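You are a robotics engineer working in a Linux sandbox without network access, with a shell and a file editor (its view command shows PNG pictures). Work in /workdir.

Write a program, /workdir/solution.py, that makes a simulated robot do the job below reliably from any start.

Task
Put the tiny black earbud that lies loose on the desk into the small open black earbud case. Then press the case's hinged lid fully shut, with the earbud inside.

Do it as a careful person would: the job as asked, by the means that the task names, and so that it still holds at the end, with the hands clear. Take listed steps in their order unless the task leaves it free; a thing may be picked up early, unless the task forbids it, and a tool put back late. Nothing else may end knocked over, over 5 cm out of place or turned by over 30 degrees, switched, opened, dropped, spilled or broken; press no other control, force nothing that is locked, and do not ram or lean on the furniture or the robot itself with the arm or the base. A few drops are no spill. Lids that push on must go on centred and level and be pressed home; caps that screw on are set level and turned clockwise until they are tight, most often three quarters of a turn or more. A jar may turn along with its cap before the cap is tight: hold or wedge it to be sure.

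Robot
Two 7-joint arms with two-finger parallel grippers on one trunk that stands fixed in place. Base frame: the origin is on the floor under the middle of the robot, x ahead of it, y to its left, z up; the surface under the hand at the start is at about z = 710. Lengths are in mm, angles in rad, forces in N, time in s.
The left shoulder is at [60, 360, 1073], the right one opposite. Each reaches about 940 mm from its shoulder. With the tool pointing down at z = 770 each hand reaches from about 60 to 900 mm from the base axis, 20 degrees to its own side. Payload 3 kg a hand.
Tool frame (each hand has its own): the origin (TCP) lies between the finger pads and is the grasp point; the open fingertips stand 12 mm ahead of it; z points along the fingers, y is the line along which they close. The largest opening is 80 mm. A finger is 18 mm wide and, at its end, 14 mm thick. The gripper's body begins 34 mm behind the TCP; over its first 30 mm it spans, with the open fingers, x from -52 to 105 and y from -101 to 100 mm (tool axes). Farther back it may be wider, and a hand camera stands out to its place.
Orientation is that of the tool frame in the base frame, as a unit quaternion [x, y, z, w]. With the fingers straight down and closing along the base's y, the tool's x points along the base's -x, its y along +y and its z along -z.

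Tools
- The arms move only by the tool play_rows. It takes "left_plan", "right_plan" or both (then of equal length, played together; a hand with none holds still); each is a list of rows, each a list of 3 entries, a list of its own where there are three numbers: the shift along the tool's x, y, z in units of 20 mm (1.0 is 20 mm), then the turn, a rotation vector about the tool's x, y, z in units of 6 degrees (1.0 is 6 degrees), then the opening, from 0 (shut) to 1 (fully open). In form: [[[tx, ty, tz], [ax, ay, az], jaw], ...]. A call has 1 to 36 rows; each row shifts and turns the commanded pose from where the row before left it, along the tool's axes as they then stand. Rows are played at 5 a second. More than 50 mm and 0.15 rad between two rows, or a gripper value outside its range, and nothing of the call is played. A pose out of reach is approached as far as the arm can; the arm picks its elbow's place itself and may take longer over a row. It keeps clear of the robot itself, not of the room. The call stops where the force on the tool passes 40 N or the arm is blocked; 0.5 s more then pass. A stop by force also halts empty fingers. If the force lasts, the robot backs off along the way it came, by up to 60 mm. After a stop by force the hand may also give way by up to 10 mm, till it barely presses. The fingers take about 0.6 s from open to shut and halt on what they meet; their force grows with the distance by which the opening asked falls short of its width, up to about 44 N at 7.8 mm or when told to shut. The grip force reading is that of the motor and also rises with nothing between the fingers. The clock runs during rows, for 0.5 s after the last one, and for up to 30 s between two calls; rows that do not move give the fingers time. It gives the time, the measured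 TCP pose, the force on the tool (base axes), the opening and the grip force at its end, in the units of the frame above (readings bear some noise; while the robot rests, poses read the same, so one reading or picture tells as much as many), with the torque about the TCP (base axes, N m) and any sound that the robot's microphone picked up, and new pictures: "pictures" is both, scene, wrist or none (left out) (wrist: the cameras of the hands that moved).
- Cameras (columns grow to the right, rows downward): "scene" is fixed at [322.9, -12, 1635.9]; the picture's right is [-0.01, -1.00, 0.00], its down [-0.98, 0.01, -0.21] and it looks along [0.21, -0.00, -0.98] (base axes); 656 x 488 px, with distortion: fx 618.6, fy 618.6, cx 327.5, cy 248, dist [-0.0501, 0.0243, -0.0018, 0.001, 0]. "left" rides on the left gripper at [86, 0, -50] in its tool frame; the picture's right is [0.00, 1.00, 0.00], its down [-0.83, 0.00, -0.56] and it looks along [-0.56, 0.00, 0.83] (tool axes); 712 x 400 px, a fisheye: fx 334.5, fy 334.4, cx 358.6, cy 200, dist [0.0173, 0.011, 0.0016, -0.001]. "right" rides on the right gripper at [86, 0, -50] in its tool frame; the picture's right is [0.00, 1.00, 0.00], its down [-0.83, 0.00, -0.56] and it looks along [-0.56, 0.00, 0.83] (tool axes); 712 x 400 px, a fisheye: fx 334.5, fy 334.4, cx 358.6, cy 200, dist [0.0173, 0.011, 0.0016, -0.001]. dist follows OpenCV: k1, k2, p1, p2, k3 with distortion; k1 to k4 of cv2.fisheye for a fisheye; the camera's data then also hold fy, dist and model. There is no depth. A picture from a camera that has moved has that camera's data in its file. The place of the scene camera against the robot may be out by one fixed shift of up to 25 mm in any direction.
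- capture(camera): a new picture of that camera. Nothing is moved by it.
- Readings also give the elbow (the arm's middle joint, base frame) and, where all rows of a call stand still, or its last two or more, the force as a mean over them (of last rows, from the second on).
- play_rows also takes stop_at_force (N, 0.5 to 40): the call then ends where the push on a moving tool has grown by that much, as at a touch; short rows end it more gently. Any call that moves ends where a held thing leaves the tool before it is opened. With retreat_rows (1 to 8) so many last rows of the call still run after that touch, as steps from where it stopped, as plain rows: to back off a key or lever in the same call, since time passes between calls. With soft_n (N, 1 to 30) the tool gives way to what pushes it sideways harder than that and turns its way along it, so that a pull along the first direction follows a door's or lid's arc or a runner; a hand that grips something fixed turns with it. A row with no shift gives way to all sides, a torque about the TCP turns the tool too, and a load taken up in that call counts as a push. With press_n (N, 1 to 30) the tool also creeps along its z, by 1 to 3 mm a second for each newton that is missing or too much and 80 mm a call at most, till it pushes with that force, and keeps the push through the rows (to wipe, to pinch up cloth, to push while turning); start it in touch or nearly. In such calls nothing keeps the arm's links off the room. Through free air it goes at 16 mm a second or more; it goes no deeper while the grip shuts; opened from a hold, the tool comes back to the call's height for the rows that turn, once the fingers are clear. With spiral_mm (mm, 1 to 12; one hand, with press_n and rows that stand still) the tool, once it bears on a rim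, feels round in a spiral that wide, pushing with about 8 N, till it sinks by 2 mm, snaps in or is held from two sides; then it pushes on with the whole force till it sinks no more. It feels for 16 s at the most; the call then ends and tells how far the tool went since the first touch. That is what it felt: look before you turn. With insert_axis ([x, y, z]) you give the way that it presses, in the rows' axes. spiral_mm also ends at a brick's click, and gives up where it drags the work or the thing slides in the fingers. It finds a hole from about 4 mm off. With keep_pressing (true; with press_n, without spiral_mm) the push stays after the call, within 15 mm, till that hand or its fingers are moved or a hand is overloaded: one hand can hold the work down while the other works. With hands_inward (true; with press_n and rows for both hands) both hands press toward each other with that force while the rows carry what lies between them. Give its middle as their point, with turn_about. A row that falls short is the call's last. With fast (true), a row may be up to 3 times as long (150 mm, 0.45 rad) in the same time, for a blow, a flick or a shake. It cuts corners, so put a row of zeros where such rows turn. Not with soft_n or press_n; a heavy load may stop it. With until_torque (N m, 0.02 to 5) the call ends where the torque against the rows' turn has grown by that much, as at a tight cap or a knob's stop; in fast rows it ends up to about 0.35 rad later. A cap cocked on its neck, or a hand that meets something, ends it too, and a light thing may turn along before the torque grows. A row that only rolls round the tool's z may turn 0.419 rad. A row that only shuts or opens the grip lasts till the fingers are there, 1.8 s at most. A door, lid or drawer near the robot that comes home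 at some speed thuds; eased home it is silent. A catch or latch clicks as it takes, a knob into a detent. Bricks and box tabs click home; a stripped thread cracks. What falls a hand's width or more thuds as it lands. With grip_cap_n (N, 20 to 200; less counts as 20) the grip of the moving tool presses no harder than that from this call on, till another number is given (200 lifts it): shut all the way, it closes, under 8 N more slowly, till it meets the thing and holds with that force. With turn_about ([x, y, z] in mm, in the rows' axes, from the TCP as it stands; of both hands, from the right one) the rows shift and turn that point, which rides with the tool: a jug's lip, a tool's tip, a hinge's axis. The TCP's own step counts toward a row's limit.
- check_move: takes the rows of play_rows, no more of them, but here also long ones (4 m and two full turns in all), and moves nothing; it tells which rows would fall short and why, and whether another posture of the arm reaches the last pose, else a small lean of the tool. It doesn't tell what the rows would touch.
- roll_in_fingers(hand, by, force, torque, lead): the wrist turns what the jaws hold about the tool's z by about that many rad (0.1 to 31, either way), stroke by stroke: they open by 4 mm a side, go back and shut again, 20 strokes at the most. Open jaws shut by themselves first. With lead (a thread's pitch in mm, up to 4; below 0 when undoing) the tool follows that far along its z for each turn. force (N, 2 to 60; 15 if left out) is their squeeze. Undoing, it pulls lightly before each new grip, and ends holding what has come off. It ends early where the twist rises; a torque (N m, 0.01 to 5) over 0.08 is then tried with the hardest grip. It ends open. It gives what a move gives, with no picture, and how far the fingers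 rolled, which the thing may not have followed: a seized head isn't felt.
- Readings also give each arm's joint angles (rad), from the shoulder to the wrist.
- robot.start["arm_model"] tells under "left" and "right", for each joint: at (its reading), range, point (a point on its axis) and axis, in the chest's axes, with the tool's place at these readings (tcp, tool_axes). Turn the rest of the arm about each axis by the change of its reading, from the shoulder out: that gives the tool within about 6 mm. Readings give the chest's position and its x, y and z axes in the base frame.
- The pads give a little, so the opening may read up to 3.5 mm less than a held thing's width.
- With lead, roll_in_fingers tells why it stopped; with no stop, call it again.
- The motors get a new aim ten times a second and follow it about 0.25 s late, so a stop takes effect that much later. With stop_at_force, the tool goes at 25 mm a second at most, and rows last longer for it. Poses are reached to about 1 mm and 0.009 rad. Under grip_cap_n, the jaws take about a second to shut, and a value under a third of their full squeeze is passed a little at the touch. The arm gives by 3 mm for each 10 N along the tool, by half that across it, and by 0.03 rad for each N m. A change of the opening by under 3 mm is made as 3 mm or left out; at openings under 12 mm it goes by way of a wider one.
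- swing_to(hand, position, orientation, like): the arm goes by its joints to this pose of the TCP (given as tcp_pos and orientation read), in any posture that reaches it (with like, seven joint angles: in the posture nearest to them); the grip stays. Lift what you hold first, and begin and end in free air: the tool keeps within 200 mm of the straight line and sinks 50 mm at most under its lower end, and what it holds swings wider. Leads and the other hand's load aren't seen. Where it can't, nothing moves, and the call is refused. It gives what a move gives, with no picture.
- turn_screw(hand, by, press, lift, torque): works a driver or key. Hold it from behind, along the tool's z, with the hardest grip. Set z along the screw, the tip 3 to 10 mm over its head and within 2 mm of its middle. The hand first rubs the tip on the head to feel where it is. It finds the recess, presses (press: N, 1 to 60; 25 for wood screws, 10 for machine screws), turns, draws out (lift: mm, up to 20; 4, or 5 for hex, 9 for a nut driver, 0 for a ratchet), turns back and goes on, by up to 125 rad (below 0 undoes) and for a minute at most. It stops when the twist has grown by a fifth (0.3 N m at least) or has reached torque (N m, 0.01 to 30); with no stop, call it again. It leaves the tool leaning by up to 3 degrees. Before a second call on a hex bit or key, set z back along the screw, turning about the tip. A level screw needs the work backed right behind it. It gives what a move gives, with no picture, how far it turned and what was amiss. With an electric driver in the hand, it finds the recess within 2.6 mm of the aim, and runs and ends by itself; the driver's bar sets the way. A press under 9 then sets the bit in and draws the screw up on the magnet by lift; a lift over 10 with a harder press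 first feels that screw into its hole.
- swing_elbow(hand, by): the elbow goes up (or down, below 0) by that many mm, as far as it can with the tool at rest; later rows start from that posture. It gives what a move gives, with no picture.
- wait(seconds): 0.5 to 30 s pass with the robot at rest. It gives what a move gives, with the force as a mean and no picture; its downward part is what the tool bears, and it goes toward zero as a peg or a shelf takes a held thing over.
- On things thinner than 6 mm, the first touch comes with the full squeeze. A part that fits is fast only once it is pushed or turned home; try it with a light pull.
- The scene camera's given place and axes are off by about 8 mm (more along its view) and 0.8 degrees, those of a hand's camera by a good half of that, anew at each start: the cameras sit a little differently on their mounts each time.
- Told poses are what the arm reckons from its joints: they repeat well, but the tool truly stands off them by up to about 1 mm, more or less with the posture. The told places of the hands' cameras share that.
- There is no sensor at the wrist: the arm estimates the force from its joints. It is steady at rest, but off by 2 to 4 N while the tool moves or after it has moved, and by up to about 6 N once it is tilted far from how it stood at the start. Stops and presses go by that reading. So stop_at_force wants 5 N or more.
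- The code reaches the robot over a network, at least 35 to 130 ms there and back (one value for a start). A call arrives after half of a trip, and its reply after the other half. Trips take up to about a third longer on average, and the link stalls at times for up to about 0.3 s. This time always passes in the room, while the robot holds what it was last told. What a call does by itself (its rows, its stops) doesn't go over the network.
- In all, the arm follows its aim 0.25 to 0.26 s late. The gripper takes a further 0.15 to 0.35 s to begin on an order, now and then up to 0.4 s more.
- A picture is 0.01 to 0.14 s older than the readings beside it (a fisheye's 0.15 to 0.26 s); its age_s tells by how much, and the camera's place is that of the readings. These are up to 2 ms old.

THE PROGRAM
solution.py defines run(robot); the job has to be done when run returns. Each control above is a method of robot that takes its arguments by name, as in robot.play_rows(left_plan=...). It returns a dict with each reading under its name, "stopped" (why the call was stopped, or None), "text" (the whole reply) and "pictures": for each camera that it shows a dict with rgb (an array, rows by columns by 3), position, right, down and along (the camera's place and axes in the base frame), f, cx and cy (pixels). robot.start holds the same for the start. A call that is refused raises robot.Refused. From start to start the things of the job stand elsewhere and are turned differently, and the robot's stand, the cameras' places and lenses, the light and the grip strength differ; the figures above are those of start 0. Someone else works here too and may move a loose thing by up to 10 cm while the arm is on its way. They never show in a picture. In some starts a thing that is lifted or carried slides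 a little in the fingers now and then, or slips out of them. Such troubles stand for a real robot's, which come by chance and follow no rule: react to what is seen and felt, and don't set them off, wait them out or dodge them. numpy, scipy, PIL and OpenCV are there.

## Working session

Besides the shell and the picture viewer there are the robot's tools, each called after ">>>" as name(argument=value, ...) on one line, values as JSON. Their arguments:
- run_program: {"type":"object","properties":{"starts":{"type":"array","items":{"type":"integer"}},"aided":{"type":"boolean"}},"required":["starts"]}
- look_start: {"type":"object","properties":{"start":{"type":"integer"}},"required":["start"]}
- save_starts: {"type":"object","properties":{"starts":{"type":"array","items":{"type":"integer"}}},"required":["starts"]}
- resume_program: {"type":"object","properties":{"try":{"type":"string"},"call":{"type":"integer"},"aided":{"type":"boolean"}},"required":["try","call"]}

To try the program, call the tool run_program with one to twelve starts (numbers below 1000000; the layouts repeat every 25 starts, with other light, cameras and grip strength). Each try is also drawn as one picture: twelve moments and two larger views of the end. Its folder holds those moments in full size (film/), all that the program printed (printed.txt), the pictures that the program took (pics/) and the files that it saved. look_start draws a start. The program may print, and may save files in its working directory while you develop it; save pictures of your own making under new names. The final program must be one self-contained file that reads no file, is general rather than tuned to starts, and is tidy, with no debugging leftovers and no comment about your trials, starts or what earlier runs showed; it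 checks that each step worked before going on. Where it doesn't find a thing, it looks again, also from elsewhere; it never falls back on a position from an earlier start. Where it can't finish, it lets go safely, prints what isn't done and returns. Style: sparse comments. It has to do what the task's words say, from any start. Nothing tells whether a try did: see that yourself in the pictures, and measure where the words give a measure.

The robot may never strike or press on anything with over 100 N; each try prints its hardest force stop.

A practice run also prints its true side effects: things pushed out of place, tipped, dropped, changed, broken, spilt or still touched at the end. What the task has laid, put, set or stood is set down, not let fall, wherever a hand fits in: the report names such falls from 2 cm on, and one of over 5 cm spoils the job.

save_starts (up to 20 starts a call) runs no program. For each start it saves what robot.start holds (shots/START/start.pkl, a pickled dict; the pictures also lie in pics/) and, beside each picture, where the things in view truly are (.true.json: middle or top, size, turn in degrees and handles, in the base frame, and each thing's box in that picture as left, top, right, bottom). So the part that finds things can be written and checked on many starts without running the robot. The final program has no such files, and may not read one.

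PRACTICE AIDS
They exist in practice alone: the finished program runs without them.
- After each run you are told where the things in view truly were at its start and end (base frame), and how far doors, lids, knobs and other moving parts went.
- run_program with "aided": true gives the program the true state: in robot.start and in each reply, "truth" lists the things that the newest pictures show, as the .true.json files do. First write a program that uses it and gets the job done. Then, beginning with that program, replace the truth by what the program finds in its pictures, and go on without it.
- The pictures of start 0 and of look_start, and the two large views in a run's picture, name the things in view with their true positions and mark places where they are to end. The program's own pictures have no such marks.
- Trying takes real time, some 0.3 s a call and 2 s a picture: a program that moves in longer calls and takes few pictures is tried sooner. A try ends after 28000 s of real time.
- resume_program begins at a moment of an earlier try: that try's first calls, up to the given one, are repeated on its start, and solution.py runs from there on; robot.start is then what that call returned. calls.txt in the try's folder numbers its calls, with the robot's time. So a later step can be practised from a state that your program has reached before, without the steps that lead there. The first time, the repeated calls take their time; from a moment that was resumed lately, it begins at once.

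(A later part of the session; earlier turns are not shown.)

```bash
cd /workdir; ls -la . dev runs | head -100; cat dev/cam.py dev/fit0.py dev/kin0.py dev/lib0.py
```

```text
.:
total 36
drwxr-xr-x  7 agent agent 4096 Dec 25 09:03 .
drwxr-xr-x 22 root  root  4096 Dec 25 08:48 ..
drwxr-xr-x  2 agent agent 4096 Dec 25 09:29 dev
drwxr-xr-x  2 agent agent 4096 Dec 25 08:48 pics
drwxr-xr-x  6 agent agent 4096 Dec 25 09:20 runs
drwxr-xr-x 42 agent agent 4096 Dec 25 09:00 shots
-rw-r--r--  1 agent agent 3789 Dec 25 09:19 solution.py
drwxr-xr-x  3 agent agent 4096 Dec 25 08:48 start0
-rw-r--r--  1 agent agent  949 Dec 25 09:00 summ.py

dev:
total 62520
drwxr-xr-x 2 agent agent     4096 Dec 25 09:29 .
drwxr-xr-x 7 agent agent     4096 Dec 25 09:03 ..
-rw-r--r-- 1 agent agent     1383 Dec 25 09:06 cam.py
-rw-r--r-- 1 agent agent     1060 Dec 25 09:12 d1.pkl
-rw-r--r-- 1 agent agent     1561 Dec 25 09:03 e1.py
-rw-r--r-- 1 agent agent     1138 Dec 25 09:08 e2.py
-rw-r--r-- 1 agent agent     1526 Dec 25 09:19 e3.py
-rw-r--r-- 1 agent agent     2928 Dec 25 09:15 feas.py
-rw-r--r-- 1 agent agent     2099 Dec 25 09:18 feas2.py
-rw-r--r-- 1 agent agent     1735 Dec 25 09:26 feas3.py
-rw-r--r-- 1 agent agent     5871 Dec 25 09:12 fit0.py
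-rw-r--r-- 1 agent agent     2168 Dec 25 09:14 kin0.py
-rw-r--r-- 1 agent agent     2263 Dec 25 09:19 lib0.py
-rw-r--r-- 1 agent agent 25955253 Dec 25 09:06 log1.pkl
-rw-r--r-- 1 agent agent 22433406 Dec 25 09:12 log2.pkl
-rw-r--r-- 1 agent agent 15528214 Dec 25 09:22 log3.pkl
-rw-r--r-- 1 agent agent      811 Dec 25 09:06 v1.py
-rw-r--r-- 1 agent agent     1009 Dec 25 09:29 v10.py
-rw-r--r-- 1 agent agent      227 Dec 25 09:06 v2.py
-rw-r--r-- 1 agent agent      689 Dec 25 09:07 v3.py
-rw-r--r-- 1 agent agent     1755 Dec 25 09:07 v4.py
-rw-r--r-- 1 agent agent     1019 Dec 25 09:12 v5.py
-rw-r--r-- 1 agent agent      851 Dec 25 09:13 v6.py
-rw-r--r-- 1 agent agent     1613 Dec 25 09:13 v7.py
-rw-r--r-- 1 agent agent     1152 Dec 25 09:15 v8.py
-rw-r--r-- 1 agent agent      211 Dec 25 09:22 v9.py

runs:
total 24
drwxr-xr-x 6 agent agent 4096 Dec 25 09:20 .
drwxr-xr-x 7 agent agent 4096 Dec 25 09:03 ..
drwxr-xr-x 3 agent agent 4096 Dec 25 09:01 003_start23
drwxr-xr-x 4 agent agent 4096 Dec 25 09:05 004_start0
drwxr-xr-x 4 agent agent 4096 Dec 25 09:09 005_start24
drwxr-xr-x 4 agent agent 4096 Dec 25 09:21 006_start12
import numpy as np, cv2, pickle
from scipy.spatial.transform import Rotation as Rot
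def axes(p): return np.array([p['right'],p['down'],p['along']],float)
def project(p,P):
    P=np.asarray(P,float); c=(P-p['position'])@axes(p).T
    x,y,z=c[...,0],c[...,1],c[...,2]; k=p['dist']
    if p['model']=='fisheye':
        r=np.hypot(x,y)+1e-9; t=np.arctan2(r,z); t2=t*t
        s=t*(1+t2*(k[0]+t2*(k[1]+t2*(k[2]+t2*k[3]))))/r
        u,v=x*s,y*s
    else:
        x=x/z;y=y/z;r2=x*x+y*y; s=1+r2*(k[0]+r2*(k[1]+r2*k[4]))
        u=x*s+2*k[2]*x*y+k[3]*(r2+2*x*x); v=y*s+k[2]*(r2+2*y*y)+2*k[3]*x*y
    return np.stack([p['cx']+p['f']*u,p['cy']+p['fy']*v],-1)
def rays(p,uv):
    uv=np.asarray(uv,float).reshape(-1,1,2); K=np.array([[p['f'],0,p['cx']],[0,p['fy'],p['cy']],[0,0,1]])
    n=(cv2.fisheye.undistortPoints(uv,K,np.array(p['dist'],float)) if p['model']=='fisheye' else cv2.undistortPoints(uv,K,np.array(p['dist'],float))).reshape(-1,2)
    d=np.c_[n,np.ones(len(n))]@axes(p); return d/np.linalg.norm(d,axis=1,keepdims=True)
def sample(p,P,interp=cv2.INTER_CUBIC):
    uv=project(p,P).astype(np.float32); return cv2.remap(p['rgb'],uv[...,0],uv[...,1],interp)
def gam(im,g=.6): return (255*(im/255.)**g).astype(np.uint8)
def save(n,im): cv2.imwrite(n,im[...,::-1])
def tool(e,h='right'): return np.array(e['read'][h+'_tcp_pos']),Rot.from_quat(e['read'][h+'_orientation']).as_matrix()
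from cam import *
from scipy.optimize import least_squares
from scipy import ndimage as ndi
def unit(v): v=np.asarray(v,float); return v/np.linalg.norm(v,axis=-1,keepdims=True)
def ring(L,W,r,n=7):
    t=np.linspace(0,np.pi/2,n); o=[]
    for k,(sx,sy) in enumerate([(1,1),(-1,1),(-1,-1),(1,-1)]):
        a=t+k*np.pi/2; o.append(np.c_[sx*(L/2-r)+r*np.cos(a),sy*(W/2-r)+r*np.sin(a)])
    return np.vstack(o)
def slab(L,W,r,levels): return np.vstack([np.c_[ring(L-2*i,W-2*i,r-i),np.full(28,z)] for z,i in levels])
def ball(r,n=120):
    i=np.arange(n)+.5; z=1-2*i/n; a=i*2.39996; s=np.sqrt(1-z*z); return r*np.c_[s*np.cos(a),s*np.sin(a),z]
def place(P,x,y,yaw,z=710): return Rot.from_euler('z',yaw,degrees=True).apply(P)+[x,y,z]
def corrected(e,c,h='right'):
    p=dict(e['pic']); _,R=tool(e,h); A=Rot.from_rotvec(R@np.radians(c[3:])).as_matrix()
    p['position']=p['position']+R@c[:3]
    for k in('right','down','along'): p[k]=A@p[k]
    return p
def outline(p,parts,step):
    o=p['position']; allp=np.vstack(parts); d=allp.mean(0)-o; D=np.linalg.norm(d); d/=D
    e1=unit(np.cross(d,p['down'])); E=np.array([e1,np.cross(d,e1)])
    flat=lambda P:((P-o)@E.T/((P-o)@d)[:,None]*D).astype(np.float32)
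    Q=[flat(P) for P in parts]; H=[cv2.convexHull(q,returnPoints=False)[:,0] for q in Q]
    I,J,W,N=[],[],[],[]; base=0
    for k,(q,h) in enumerate(zip(Q,H)):
        a,b=h,np.roll(h,-1); seg=q[b]-q[a]; l=np.linalg.norm(seg,axis=1)+1e-9; cum=np.r_[0,np.cumsum(l)]
        s=np.arange(0,cum[-1],step); i=np.searchsorted(cum,s,'right')-1; w=(s-cum[i])/l[i]
        pt=q[a[i]]+w[:,None]*seg[i]; n=np.c_[seg[i,1],-seg[i,0]]/l[i,None]
        n*=np.sign(((pt-q.mean(0))*n).sum(1))[:,None]
        ok=np.ones(len(s),bool)
        for m in range(len(parts)):
            if m!=k: ok&=np.array([cv2.pointPolygonTest(Q[m][H[m]],(float(x),float(y)),True)<-step for x,y in pt])
        I+=list(base+a[i][ok]);J+=list(base+b[i][ok]);W+=list(w[ok]);N+=list(n[ok]@E); base+=len(q)
    return np.array(I),np.array(J),np.array(W)[:,None],np.array(N)
def grey(p): return cv2.GaussianBlur(p['rgb'].astype(np.float32)[...,:2].mean(2),(0,0),.6)
def edges(p,X,N,reach,pol=1):
    uv=project(p,X); n=unit(project(p,X+N*.1)-uv); t=np.arange(-reach-1,reach+1.01,.25)
    S=uv[:,None]+t[None,:,None]*n[:,None]
    g=ndi.map_coordinates(grey(p),[S[...,1],S[...,0]],order=3,cval=np.nan)
    G=(g[:,8:]-g[:,:-8]); G=np.abs(G) if pol==0 else G*pol
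    ok=np.isfinite(G).all(1); G=np.nan_to_num(G); k=G.argmax(1); r=np.arange(len(k))
    ok&=(k>0)&(k<G.shape[1]-1)&(G[r,k]>6)
    return uv+t[4:-4][k][:,None]*n,n,ok
def fit(E,models,x0,sig,reaches=(12,8,5,3,2,2),step=1.5):
    keys=list(x0); x=np.array([x0[k] for k in keys],float); s=np.array([sig.get(k,1e-3) for k in keys]); xi=x.copy()
    cam=lambda d:np.array([d[k] for k in('cx','cy','cz','rx','ry','rz')])
    for reach in reaches:
        d=dict(zip(keys,x)); obs=[]
        for ei,e in enumerate(E):
            p=corrected(e,cam(d))
            for m,(f,pol,views) in enumerate(models):
                if views is not None and ei not in views: continue
                parts=f(d); P=np.vstack(parts)
                if ((P-p['position'])@p['along']).min()<5: continue
                I,J,W,N=outline(p,parts,step); X=P[I]*(1-W)+P[J]*W
                t,n,ok=edges(p,X,N,reach,pol); ok&=~((t[:,1]>285)&(abs(t[:,0]-358)>105))
                obs.append((ei,m,I[ok],J[ok],W[ok],t[ok],n[ok]))
        def res(x):
            d=dict(zip(keys,x)); Ps=[np.vstack(f(d)) for f,_,_ in models]; cs=[corrected(e,cam(d)) for e in E]
            return np.concatenate([((project(cs[ei],Ps[m][I]*(1-W)+Ps[m][J]*W)-t)*n).sum(1) for ei,m,I,J,W,t,n in obs]+[(x-xi)/s*.5])
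        r=least_squares(res,x,loss='soft_l1',f_scale=max(.4,reach/6),x_scale=s,max_nfev=15); x=r.x
        print(reach,len(r.fun),np.median(abs(r.fun)).round(2))
    return dict(zip(keys,x))
def show(p,parts,w,out=300):
    P=np.vstack(parts); c=(P.min(0)+P.max(0))/2; o=p['position']
    d=c-o; D=np.linalg.norm(d); d/=D; r=unit(np.cross(d,[0,0,1.])); u=np.cross(d,r)
    a,b=np.meshgrid(np.linspace(-w,w,out),np.linspace(-w,w,out))
    im=gam(sample(p,c+a[...,None]*r+b[...,None]*u),.5).copy()
    I,J,W,N=outline(p,parts,w/25); X=P[I]*(1-W)+P[J]*W
    q=(X-o)@np.array([r,u]).T/((X-o)@d)[:,None]*D
    for x,y in (q+w)/(2*w)*(out-1): cv2.circle(im,(int(x*16),int(y*16)),12,(0,255,0),-1,cv2.LINE_AA,4)
    return im
def case(d):
    body=slab(d['L'],d['W'],d['r'],[(0,d['b0']),(d['b1'],0),(d['H']-d['t1'],0),(d['H'],d['t0'])])
    lid=slab(d['L'],d['W'],d['r'],[(d['g'],d['l0']),(d['g']+1,0),(d['T']-d['c1'],0),(d['T'],d['c0'])])
    lid=Rot.from_euler('x',-d['lid'],degrees=True).apply(lid-[0,d['hv'],0])+[0,d['hv'],d['hz']]
    return [place(P,d['x'],d['y'],d['yaw']) for P in(body,lid)]
def bud(d):
    body=slab(d['bL'],d['bW'],d['br'],[(0,d['bi']),(d['bc'],0),(d['bH']-d['bc2'],0),(d['bH'],d['bi2'])])
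    return [place(P,d['bx'],d['by'],d['byaw']) for P in(body,ball(d['tr'])+[d['tx'],d['ty'],d['tz']])]
if __name__=='__main__':
    L=pickle.load(open('log1.pkl','rb')); E=[e for e in L if e['tag']=='env']
    x0=dict(cx=0,cy=0,cz=0,rx=0,ry=0,rz=0,x=559,y=-15,yaw=133,lid=100,L=66,W=36,r=13,H=20,b0=1.5,b1=2,t0=.5,t1=1,g=.5,l0=.5,T=12,c0=2.5,c1=4,hv=18,hz=20,
      bx=641,by=-9,byaw=-13,bL=16,bW=14,br=5,bi=1.5,bc=2,bH=10,bc2=2,bi2=1.5,tr=3.2,tx=6,ty=4,tz=9)
    sig={k:1. for k in x0}; sig.update(cx=5,cy=5,cz=5,lid=.01,byaw=.01,L=.2,W=.2,H=.05,hz=.05,r=3,x=2,y=2,bx=2,by=2)
    d=fit(E,[(case,1,None),(bud,1,[0,1,2,7,8,9,10,11,12,13])],x0,sig)
    print({k:round(float(v),2) for k,v in d.items()}); pickle.dump(d,open('d1.pkl','wb'))
    c=np.array([d[k] for k in('cx','cy','cz','rx','ry','rz')])
    save('/tmp/a.png',np.vstack([np.hstack([show(corrected(E[i],c),case(d),50) for i in (0,5,9,11)]),np.hstack([show(corrected(E[i],c),bud(d),16) for i in (7,9,11,12)])]))
import numpy as np,pickle,re
from scipy.spatial.transform import Rotation as Rot
from lib0 import orient
class Arm:
    def __init__(s,start,h):
        m=start['arm_model'][h]; C=np.array(start['chest axes']).T; o=np.array(start['chest position'])
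        s.at=np.array(m['at']); s.lim=np.array(m['range']); s.pt=np.array(m['point'])@C.T+o; s.ax=np.array(m['axis'])@C.T
        s.ax/=np.linalg.norm(s.ax,axis=1,keepdims=True); s.tcp=C@m['tcp']+o; s.R=C@np.array(m['tool_axes']).T
    def fk(s,q):
        R=np.eye(3);t=np.zeros(3);P=[];A=[]
        for i in range(7):
            P.append(R@s.pt[i]+t);A.append(R@s.ax[i])
            M=Rot.from_rotvec(s.ax[i]*(q[i]-s.at[i])).as_matrix(); t=t+R@(s.pt[i]-M@s.pt[i]); R=R@M
        return R@s.tcp+t,R@s.R,np.array(P),np.array(A)
    def track(s,q,p1,R1,w=np.ones(7),k=0,q0=None,n=30):
        p0,R0,_,_=s.fk(q); rv=Rot.from_matrix(R0.T@R1).as_rotvec()
        for f in np.r_[np.linspace(0,1,n+1)[1:],1,1]:
            p,R,P,A=s.fk(q); e=np.r_[(p0+(p1-p0)*f-p)/1000,Rot.from_matrix(R0@Rot.from_rotvec(rv*f).as_matrix()@R.T).as_rotvec()]
            J=np.r_[np.cross(A,p-P).T/1000,A.T]; Jp=(w[:,None]*J.T)@np.linalg.inv((J*w)@J.T+1e-6*np.eye(6))
            q=q+Jp@e
            if k: q=q+(np.eye(7)-Jp@J)@(q0-q)*k
        return q
if __name__=='__main__':
    st=pickle.load(open('../shots/0/start.pkl','rb')); L=pickle.load(open('log1.pkl','rb'))
    a=Arm(st,'right'); q=np.array(st['right_joint angles'])
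    for e in L:
        r=e['read']; qq=np.array(r['right_joint angles']); p=np.array(r['right_tcp_pos']); R=Rot.from_quat(r['right_orientation']).as_matrix()
        pf,Rf,P,A=a.fk(qq); qs=a.track(q,p,R)
        print(e['tag'],(pf-p).round(1),round(Rot.from_matrix(Rf.T@R).magnitude(),3),qq,(qs-qq).round(2)); q=qq
    st=pickle.load(open('../shots/24/start.pkl','rb')); L=pickle.load(open('log2.pkl','rb'));a=Arm(st,'right'); q=np.array(st['right_joint angles'])
    r=L[0]['read'];p=np.array(r['right_tcp_pos']); R=Rot.from_quat(r['right_orientation']).as_matrix()
    for pp in ([496.7,-156,900],[496.7,-156,800],p): q=a.track(q,np.array(pp),R)
    print(q.round(2),r['right_joint angles'])
    print(a.lim)
import numpy as np, pickle
from scipy.spatial.transform import Rotation as Rot
def orient(yaw=0., tx=0., ty=0.):
    return (Rot.from_euler('z',yaw,degrees=True)*Rot.from_quat([0,1,0,0])*Rot.from_euler('y',ty,degrees=True)*Rot.from_euler('x',tx,degrees=True)).as_matrix()
class Bot:
    def __init__(s,robot):
        s.r=robot; s.last=robot.start; s.jaw={'left':1.,'right':1.}; s.log=[]; s.cmd={}
    def pose(s,h):
        return np.array(s.last[h+'_tcp_pos'],float),Rot.from_quat(s.last[h+'_orientation']).as_matrix()
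    def rows(s,h,wps,step=40.,turn=.13,jaw=None):
        p,R=s.cmd.get(h) or s.pose(h); out=[]
        if jaw is not None: s.jaw[h]=jaw
        for q,Q in wps:
            q=np.array(q,float)
            Q=R if Q is None else Q
            w=Rot.from_matrix(R.T@Q).as_rotvec()
            n=max(1,int(np.ceil(max(np.linalg.norm(q-p)/step,np.linalg.norm(w)/turn))))
            d=(q-p)/n
            for i in range(n):
                out.append([(R.T@d/20).tolist(),(np.degrees(w/n)/6).tolist(),s.jaw[h]])
                R=R@Rot.from_rotvec(w/n).as_matrix()
            p=q
        s.cmd[h]=(p,R)
        return out
    def go(s,h,p,R=None,step=40.,turn=.13,jaw=None,hold=0,via=(),**kw):
        rows=s.rows(h,list(via)+[(p,R)],step,turn,jaw)+[[[0,0,0],[0,0,0],s.jaw[h]]]*hold
        for i in range(0,len(rows),36):
            s.last=s.r.play_rows(**{h+'_plan':rows[i:i+36]},**kw)
            if s.last['stopped']: s.cmd[h]=None; break
        a,A=s.pose(h)
        print('to',np.round(p,1),'err',(a-p).round(1),'F',s.last[h+'_ft_force'],'w',s.last[h+'_width'],s.last[h+'_grip_force'],s.last['stopped'] or '',[x for x in s.last['text'].split('\n') if 'heard' in x])
        return s.last
    def snap(s,cam,tag=''):
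        r=s.r.capture(camera=cam)
        s.log.append(dict(tag=tag,cam=cam,pic=r['pictures'][cam],read={k:v for k,v in s.last.items() if k!='pictures'},truth=r.get('truth')))
        return r
    def save(s): pickle.dump(s.log,open('log.pkl','wb'))

def T(r):
    D={t['name']:t for t in r['truth']}
    c=D.get('earbud case');l=D.get('earbud case lid');e=D.get('earbud')
    print('   case',c and (c['centre'],c['yaw'],c['tilt']),'lid',l and l['now'],'bud',e and (e['centre'],e['yaw'],e['tilt'],e['size']))
    return D
```

```bash
cd /workdir; cat dev/feas.py; cat dev/e3.py; cat summ.py
```

```text
from fit0 import *
def rot(a):
    a=np.asarray(a,float); return Rot.from_euler('ZYX',a*[1,1,1]+[0,180,0],degrees=True).as_matrix()
def boxpts(lo,hi,step):
    ax=[np.linspace(a,b,max(2,int(np.ceil((b-a)/step))+1)) for a,b in zip(lo,hi)]
    P=np.stack(np.meshgrid(*ax,indexing='ij'),-1).reshape(-1,3)
    return P[((P==lo)|(P==hi)).any(1)]
def circ(r,z,n=16):
    t=np.linspace(0,2*np.pi,n,endpoint=False); return np.c_[r*np.cos(t),r*np.sin(t),np.full(n,z)]
BODY=np.vstack([boxpts([-20,-102,-118],[20,102,-34],22),boxpts([-53,-17,-85],[-30,17,-47],20),boxpts([72,-15,-85],[106,15,-50],18),
 np.linspace([25,0,-103],[75,0,-80],4),boxpts([-22,-92,-160],[22,-45,-118],24)]+[circ(45,z) for z in range(-112,-300,-25)]+[circ(33,-95,8)])
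def cyl(P,a,b,r0,r1=None):
    r1=r0 if r1 is None else r1
    a=np.array(a,float);w=np.array(b)-a;l=np.linalg.norm(w);w/=l;d=P-a;s=d@w
    rad=np.sqrt(np.maximum((d*d).sum(-1)-s*s,0))-(r0+(r1-r0)*np.clip(s/l,0,1));e=np.abs(s-l/2)-l/2
    return np.hypot(np.maximum(rad,0),np.maximum(e,0))+np.minimum(np.maximum(rad,e),0)
def box(P,lo,hi):
    q=np.maximum(lo-P,P-hi);return np.linalg.norm(np.maximum(q,0),axis=-1)+np.minimum(q.max(-1),0)
dd=np.array([-0.385,-0.894,-0.232]); c=np.array([564,124,859.5])
def sdf(P):
    return np.min([cyl(P,c+dd*75,c-dd*65,28.5),cyl(P,c-dd*60,c-dd*130,20),cyl(P,[600,217,888],[700,264,884],19),cyl(P,[475,232,800],[690,259,825],15),
      cyl(P,[475,232,710],[475,232,820],20),cyl(P,[690,259,800],[690,259,905],20),cyl(P,[761,6,710],[761,6,882],31,42),box(P,np.array([425,193,700]),np.array([507,268,730])),
      box(P,np.array([785,-900,700]),np.array([1200,-70,875])),box(P,np.array([805,-900,700]),np.array([1200,60,810])),box(P,np.array([890,-900,930]),np.array([1200,65,1400])),box(P,np.array([445,-700,700]),np.array([670,-255,738])),P[...,2]-710+5],0)
if __name__=='__main__':
    print(len(BODY))
    A=np.array([(y,p,0) for y in range(-80,250,10) for p in range(-30,46,7)]); R=rot(A); B=np.einsum('nij,pj->npi',R,BODY)
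    tz=710+1+12*np.cos(np.radians(A[:,1]))+9*abs(np.sin(np.radians(A[:,1])))
    print('pick: best clearance / least tilt with 12 mm'); 
    for x in range(700,440,-25):
        row=[]
        for y in range(150,-80,-25):
            cl=sdf(B+np.c_[np.full(len(A),x),np.full(len(A),y),tz][:,None]).min(1); ok=cl>12
            row.append('%3d/%-3s'%(cl.max(),abs(A[ok,1]).min() if ok.any() else '--'))
        print(x,' '.join(row))
    A=np.array([(y,p,r) for y in range(-80,250,10) for p in range(-30,46,7) for r in (-24,-16,-8,0,8,16,24)]); R=rot(A); B=np.einsum('nij,pj->npi',R,BODY)
    print('case: best clearance any yaw / worst over case yaws of best aligned')
    for x in range(700,440,-25):
        row=[]
        for y in range(150,-80,-25):
            cl=sdf(B+[x,y,738]).min(1); w=min(cl[(A[:,0]-k)%180==0].max() for k in range(0,180,10))
            row.append('%3d/%-3d'%(cl.max(),w))
        print(x,' '.join(row))
def run(robot):
    b=Bot(robot); h='right'
    D=T(robot.start); c=np.array(D['earbud case']['centre']); a=np.radians(D['earbud case']['yaw']); e=np.array(D['earbud']['centre'])
    u=np.array([np.cos(a),np.sin(a),0]); v=np.array([-u[1],u[0],0]); c[2]=0; e[2]=0; Z=np.array([0,0,1.])
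    R=orient(np.degrees(a)+90,0,-20)
    b.go(h,c+u*-62+Z*900,R,hold=1)
    b.go(h,c+u*-62+Z*790,R,hold=1); T(b.snap(h))
    b.go(h,c+u*-62+Z*735,R,hold=1,step=10); T(b.snap(h))
    b.go(h,c+u*-62+Z*735,R,hold=8,jaw=0.,grip_cap_n=20); T(b.snap(h))
    b.go(h,c+u*-62+Z*738,R,hold=1)
    R2=orient(np.degrees(a)+90+50,0,-20); q=np.array([480,-85,0.])
    b.go(h,q+Z*738,R2,hold=1,step=10); T(b.snap(h))
    b.go(h,q+Z*735,R2,hold=1); b.go(h,q+Z*735,R2,hold=4,jaw=.2); T(b.snap(h))
    b.go(h,q+Z*800,R2,hold=1,step=20); D=T(b.snap(h))
    c=np.array(D['earbud case']['centre']); a=np.radians(D['earbud case']['yaw']);c[2]=0
    R=orient(60,0,-25); y=R[:,1]
    b.go(h,e-y*28+Z*790,R,hold=2,jaw=1.); T(b.snap(h))
    b.go(h,e-y*28+Z*726,R,hold=1,step=10); T(b.snap(h))
    b.go(h,e-y*28+Z*726,R,hold=8,jaw=0.); T(b.snap(h))
    b.go(h,e-y*28+Z*790,R,hold=1,step=20); T(b.snap(h)); w=b.last['right_width']
    R=orient(np.degrees(a)+90,0,-10)
    b.go(h,c+Z*790,R,hold=1); T(b.snap(h))
    for z in (745,738,733,730):
        b.go(h,c+Z*z,R,hold=1,step=10); T(b.snap(h))
    b.go(h,c+Z*730,R,hold=5,jaw=(w+7)/80); T(b.snap(h))
    b.go(h,c+Z*790,R,hold=1,step=10); T(b.snap(h))
    b.go(h,c+Z*900+[0,-80,0],R,hold=1); T(b.snap(h))
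    b.save()
import pickle,json,glob,sys,numpy as np
for s in sorted(int(p.split('/')[1]) for p in glob.glob('shots/*')):
    d=pickle.load(open(f'shots/{s}/start.pkl','rb'))
    T={}
    for c in ['left','right','scene']:
        for t in json.load(open(f'shots/{s}/pics/000_{c}.true.json'))['things']: T[t['name']]=t
    e=T.get('earbud');c=T.get('earbud case');l=T.get('earbud case lid');m=T.get('microphone')
    off=None
    for n,r in [('microphone',(564,124)),('microphone arm',(585,246)),('left ctrl key',(556,-296)),('headset',(650,385))]:
        if n in T: off=np.array(T[n]['centre'][:2])-r;break
    if off is None: off=np.array([np.nan]*2)
    sc=d['pictures']['scene']
    print(s,'off',off,'bud',e and (np.array(e['centre'][:2])-off,e['yaw']),'case',c and (np.array(c['centre'][:2])-off,c['yaw']), 'cam',sc['position'],sc['f'],sc['rgb'].shape,d['pictures']['right']['f'],d['pictures']['right']['rgb'].shape, d['right_tcp_pos'],d['left_tcp_pos'])
```

View /workdir/start0/pics/000_scene.png

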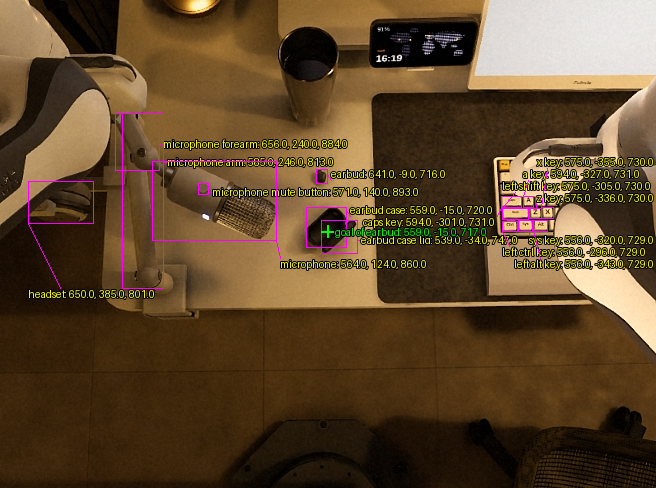

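```bash
cd /workdir; cat > dev/m1.py <<'E'
import pickle,numpy as np,cv2,sys
ims=[]
for s in range(int(sys.argv[1]),int(sys.argv[1])+12):
    d=pickle.load(open(f'shots/{s}/start.pkl','rb')); p=d['pictures']['scene']
    im=cv2.resize(p['rgb'],(492,366),interpolation=cv2.INTER_AREA); im=(255*(im/255.)**.7).astype(np.uint8).copy()
    cv2.putText(im,str(s),(5,25),0,.8,(0,255,0),2); ims.append(im)
    print(s,np.round(p['position']),np.round(p['along'],2),p['f'],p['rgb'].shape)
cv2.imwrite('/tmp/a.png',np.vstack([np.hstack(ims[i:i+4]) for i in (0,4,8)])[...,::-1])
E
python dev/m1.py 1; python - <<'E'
import json
for t in json.load(open('/workdir/shots/0/pics/000_scene.true.json'))['things']: print(t)
E
```

```text
1 [ 121.  158. 1936.] [ 0.3  -0.14 -0.94] 618.6 (488, 656, 3)
2 [ 225.   25. 1611.] [ 0.28 -0.05 -0.96] 553.2 (488, 656, 3)
3 [ 478.   94. 1589.] [-0.12 -0.09 -0.99] 618.6 (488, 656, 3)
4 [ 299. -265. 1564.] [ 0.3   0.43 -0.85] 618.6 (488, 656, 3)
5 [ 833. -196. 1555.] [-0.21  0.38 -0.9 ] 584.6 (488, 656, 3)
6 [ 180.  131. 1595.] [ 0.29 -0.14 -0.95] 618.6 (488, 656, 3)
7 [ 559. -163. 1550.] [-0.05  0.29 -0.96] 618.6 (488, 656, 3)
8 [ 458.  -99. 1595.] [ 0.1   0.23 -0.97] 618.6 (488, 656, 3)
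9 [ 386.   61. 1645.] [ 0.01 -0.09 -1.  ] 618.6 (488, 656, 3)
10 [ 304. -191. 1643.] [ 0.07  0.27 -0.96] 618.6 (488, 656, 3)
11 [ 326.  201. 1598.] [ 0.18 -0.24 -0.95] 618.6 (488, 656, 3)
12 [ 110.  -51. 1610.] [ 0.35 -0.04 -0.94] 618.6 (488, 656, 3)
{'name': 'earbud', 'centre': [641.0, -9.0, 716.0], 'size': [18.0, 15.0, 12.0], 'yaw': -13.0, 'tilt': 0, 'foot_top_z': [710.0, 722.0], 'box': [316, 169, 327, 183]}
{'name': 'earbud case', 'centre': [559.0, -15.0, 720.0], 'size': [66.0, 36.0, 20.0], 'yaw': 133.0, 'tilt': 0, 'foot_top_z': [710.0, 730.0], 'box': [306, 207, 346, 247]}
{'name': 'earbud case lid', 'centre': [539.0, -34.0, 747.0], 'handles': [[537.0, -36.0, 764.0]], 'moves': 'turns', 'axis': [0.68, -0.73, 0.0], 'pivot': [546.0, -27.0, 730.0], 'now': 100.0, 'shut_open': [0.0, 100.0], 'box': [321, 220, 357, 253]}
{'name': 'microphone forearm', 'centre': [656.0, 240.0, 884.0], 'moves': 'turns', 'axis': [0.0, 0.0, 1.0], 'pivot': [690.0, 259.0, 825.0], 'now': -0.0, 'shut_open': [-40.0, 60.0], 'box': [115, 113, 159, 170]}
{'name': 'microphone arm', 'centre': [585.0, 246.0, 813.0], 'handles': [[583.0, 245.0, 812.0]], 'moves': 'turns', 'axis': [0.0, 0.0, 1.0], 'pivot': [475.0, 232.0, 800.0], 'now': 0.0, 'shut_open': [-50.0, 15.0], 'box': [122, 113, 163, 288]}
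{'name': 'microphone mute button', 'centre': [571.0, 140.0, 893.0], 'handles': [[571.0, 140.0, 895.0]], 'moves': 'slides', 'axis': [0.09, 0.21, -0.97], 'now': -0.0, 'shut_open': [0.0, 2.0], 'box': [198, 183, 208, 194]}
{'name': 'microphone', 'centre': [564.0, 124.0, 860.0], 'moves': 'turns', 'axis': [-0.92, 0.4, 0.0], 'pivot': [615.0, 217.0, 888.0], 'now': -0.0, 'shut_open': [-10.0, 45.0], 'box': [152, 161, 276, 240]}
{'name': 'headset', 'centre': [650.0, 385.0, 801.0], 'size': [84.0, 181.0, 197.0], 'yaw': -90.0, 'tilt': 0, 'foot_top_z': [703.0, 900.0], 'box': [28, 181, 93, 223]}
{'name': 'left ctrl key', 'centre': [556.0, -296.0, 729.0], 'handles': [[556.0, -296.0, 731.0]], 'moves': 'slides', 'axis': [0.05, 0.0, -1.0], 'now': -0.0, 'shut_open': [0.0, 3.0], 'box': [502, 221, 517, 231]}
{'name': 'sys key', 'centre': [556.0, -320.0, 729.0], 'handles': [[556.0, -320.0, 731.0]], 'moves': 'slides', 'axis': [0.05, 0.0, -1.0], 'now': -0.0, 'shut_open': [0.0, 3.0], 'box': [518, 220, 532, 231]}
{'name': 'left shift key', 'centre': [575.0, -305.0, 730.0], 'handles': [[575.0, -305.0, 732.0]], 'moves': 'slides', 'axis': [0.05, 0.0, -1.0], 'now': -0.0, 'shut_open': [0.0, 3.0], 'box': [502, 208, 528, 219]}
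{'name': 'left alt key', 'centre': [556.0, -343.0, 729.0], 'handles': [[556.0, -343.0, 731.0]], 'moves': 'slides', 'axis': [0.05, 0.0, -1.0], 'now': -0.0, 'shut_open': [0.0, 3.0], 'box': [533, 220, 547, 231]}
{'name': 'z key', 'centre': [575.0, -336.0, 730.0], 'handles': [[575.0, -336.0, 732.0]], 'moves': 'slides', 'axis': [0.05, 0.0, -1.0], 'now': -0.0, 'shut_open': [0.0, 3.0], 'box': [529, 208, 541, 218]}
{'name': 'caps key', 'centre': [594.0, -301.0, 731.0], 'handles': [[594.0, -301.0, 733.0]], 'moves': 'slides', 'axis': [0.05, 0.0, -1.0], 'now': -0.0, 'shut_open': [0.0, 3.0], 'box': [501, 196, 521, 207]}
{'name': 'a key', 'centre': [594.0, -327.0, 731.0], 'handles': [[594.0, -327.0, 733.0]], 'moves': 'slides', 'axis': [0.05, 0.0, -1.0], 'now': -0.0, 'shut_open': [0.0, 3.0], 'box': [523, 196, 533, 207]}
{'name': 'x key', 'centre': [575.0, -355.0, 730.0], 'handles': [[575.0, -355.0, 732.0]], 'moves': 'slides', 'axis': [0.05, 0.0, -1.0], 'now': -0.0, 'shut_open': [0.0, 3.0], 'box': [541, 207, 553, 218]}
```

View /tmp/a.png

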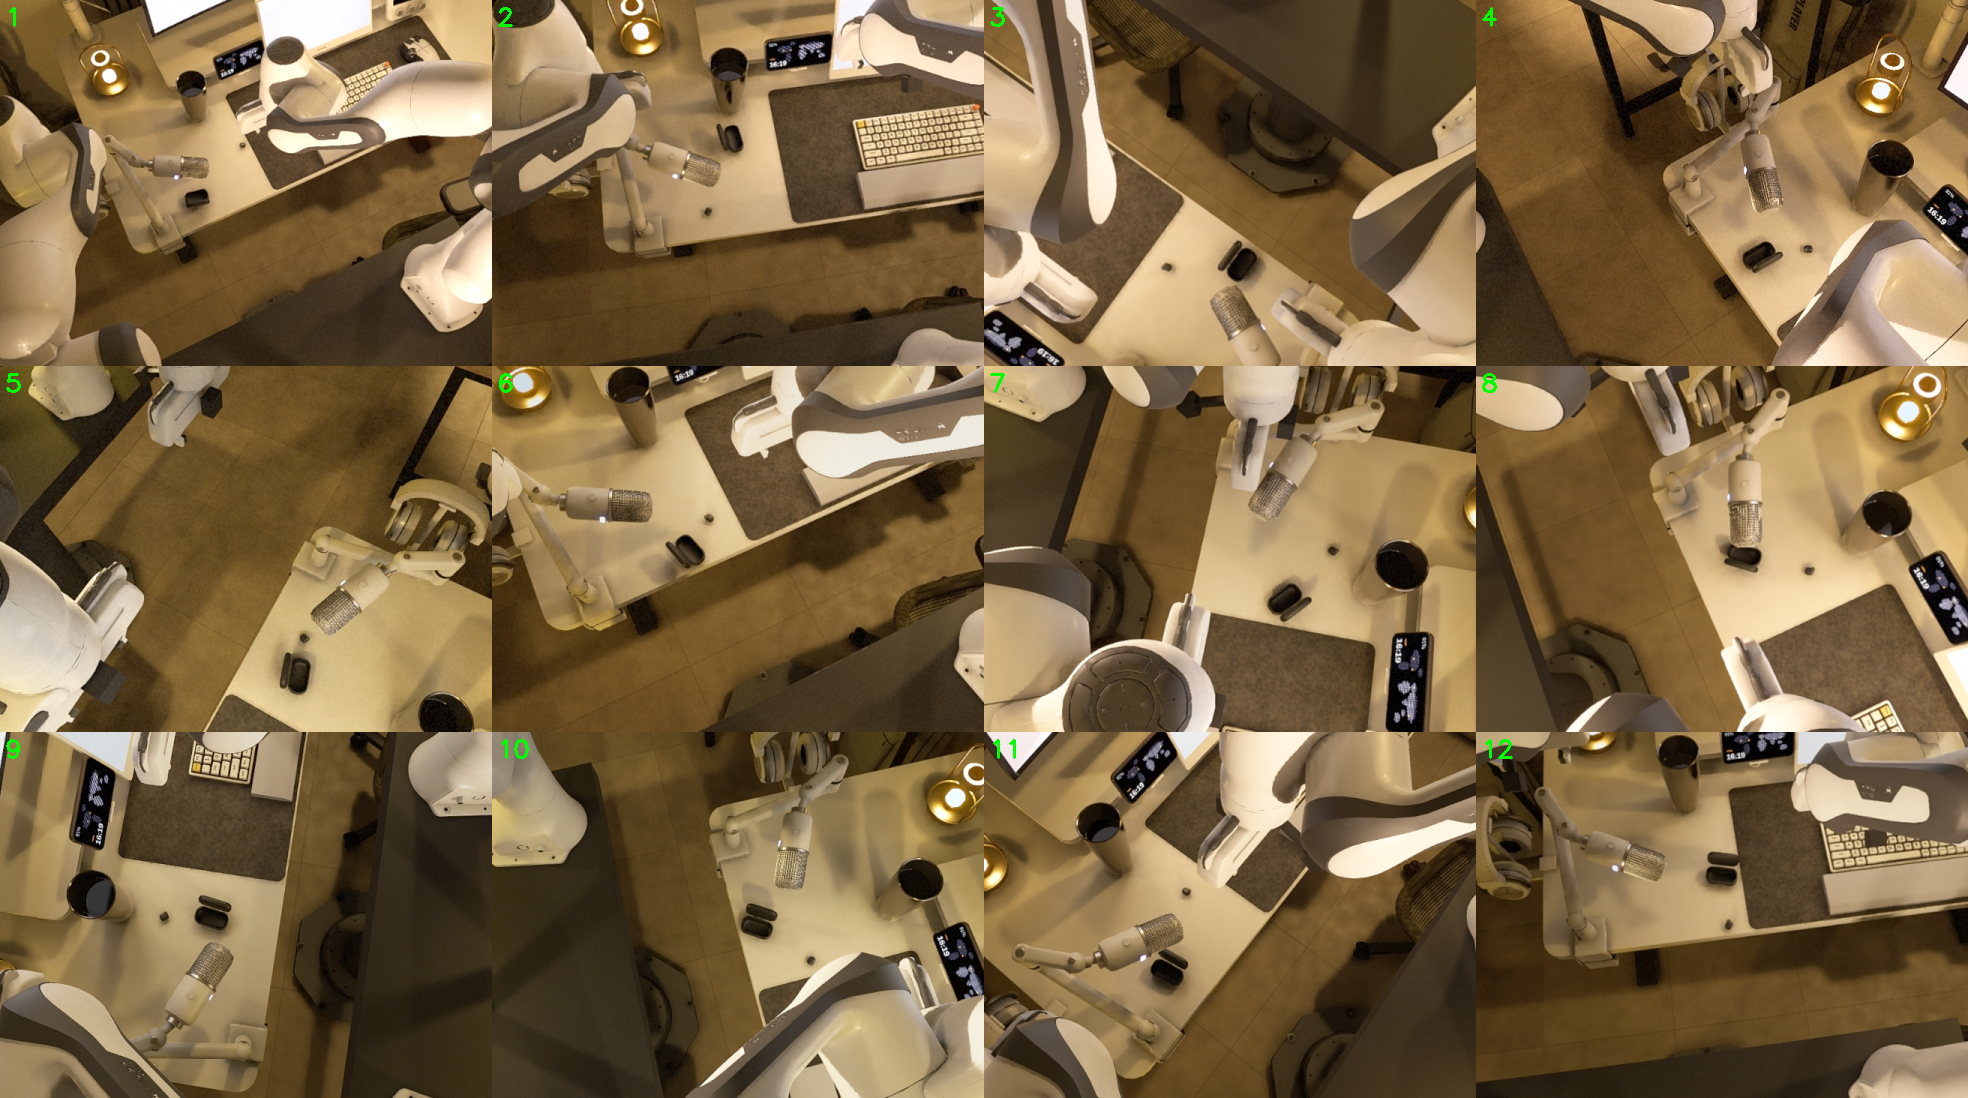

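```bash
cd /workdir; ls runs/006_start12 runs/006_start12/pics | head -40; cat runs/006_start12/pics/$(ls runs/006_start12/pics | grep json | sed -n 5p); head -8 runs/006_start12/calls.txt | cut -c1-300; cat dev/v10.py; df -h /workdir | tail -1
cat > dev/m2.py <<'E'
import pickle,numpy as np,cv2,sys
ims=[]
for s in range(0,6):
  d=pickle.load(open(f'shots/{s}/start.pkl','rb'))
  for h in ('left','right'):
    p=d['pictures'][h]; im=p['rgb'][230:,120:600]; im=(255*(im/255.)**.6).astype(np.uint8); ims.append(cv2.resize(im,None,fx=1.3,fy=1.3,interpolation=cv2.INTER_CUBIC))
cv2.imwrite('/tmp/a.png',np.vstack([np.hstack(ims[i:i+3]) for i in (0,3,6,9)])[...,::-1])
E
python dev/m2.py
```

```text
runs/006_start12:
calls.txt
film
film.png
log.pkl
pics
printed.txt
solution.py

runs/006_start12/pics:
000_left.json
000_left.png
000_right.json
000_right.png
000_scene.json
000_scene.png
003_right.json
003_right.png
006_right.json
006_right.png
009_right.json
009_right.png
012_right.json
012_right.png
016_right.json
016_right.png
018_right.json
018_right.png
020_right.json
020_right.png
023_right.json
023_right.png
026_right.json
026_right.png
028_right.json
028_right.png
030_right.json
030_right.png
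033_right.json
033_right.png
{"position": [435.4, -13.8, 752.7], "right": [0.2587, 0.9659, -0.0007], "down": [0.5643, -0.1506, 0.8117], "along": [0.784, -0.2104, -0.584], "f": 334.5, "cx": 358.6, "cy": 200.0, "fy": 334.4, "dist": [0.0173, 0.011, 0.0016, -0.001], "model": "fisheye", "age_s": 0.223}1 2.2 s play_rows
2 3.5 s play_rows
3 3.6 s capture
4 5.5 s play_rows
5 5.6 s capture
6 10.9 s play_rows
7 11.0 s capture
8 11.9 s play_rows
from fit0 import *
L=pickle.load(open('log1.pkl','rb')); E=[e for e in L if e['tag']=='env']
d=pickle.load(open('d1.pkl','rb')); cc=np.array([d[k] for k in('cx','cy','cz','rx','ry','rz')])
def line(a,b,N,views,z):
    X=np.linspace([*a,z],[*b,z],30)
    for i in views:
        p=corrected(E[i],cc); t,n,ok=edges(p,X,np.tile(N,(30,1)),7); w=rays(p,t[ok]); P=p['position']+w*((z-p['position'][2])/w[:,2])[:,None]
        k=0 if N[0] else 1
        f=np.polyfit(P[:,1-k],P[:,k],1) if len(P)>5 else [0,0]; print('  ',i,len(P),np.polyval(f,[a[1-k],b[1-k]]).round(1),np.median(P[:,k]).round(1))
print('left');line((470,-91),(750,-89),[0,1,0],[0,1,2,7,9],713)
print('back');line((778,-110),(778,-200),[1,0,0],[0,1,3,7],713)
print('front');line((446,-110),(446,-240),[-1,0,0],[0,1,2,6],713)
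print('desk');line((438,-80),(438,180),[1,0,0],[0,1],710)
y,x=np.meshgrid(np.arange(330,-330,-1.),np.arange(850,400,-1.))
save('/tmp/a.png',np.hstack([gam(sample(corrected(E[i],cc),np.dstack([x,y,x*0+712]))) for i in(0,1)]))
/dev/vda        252G  1.8G   80G   3% /
```

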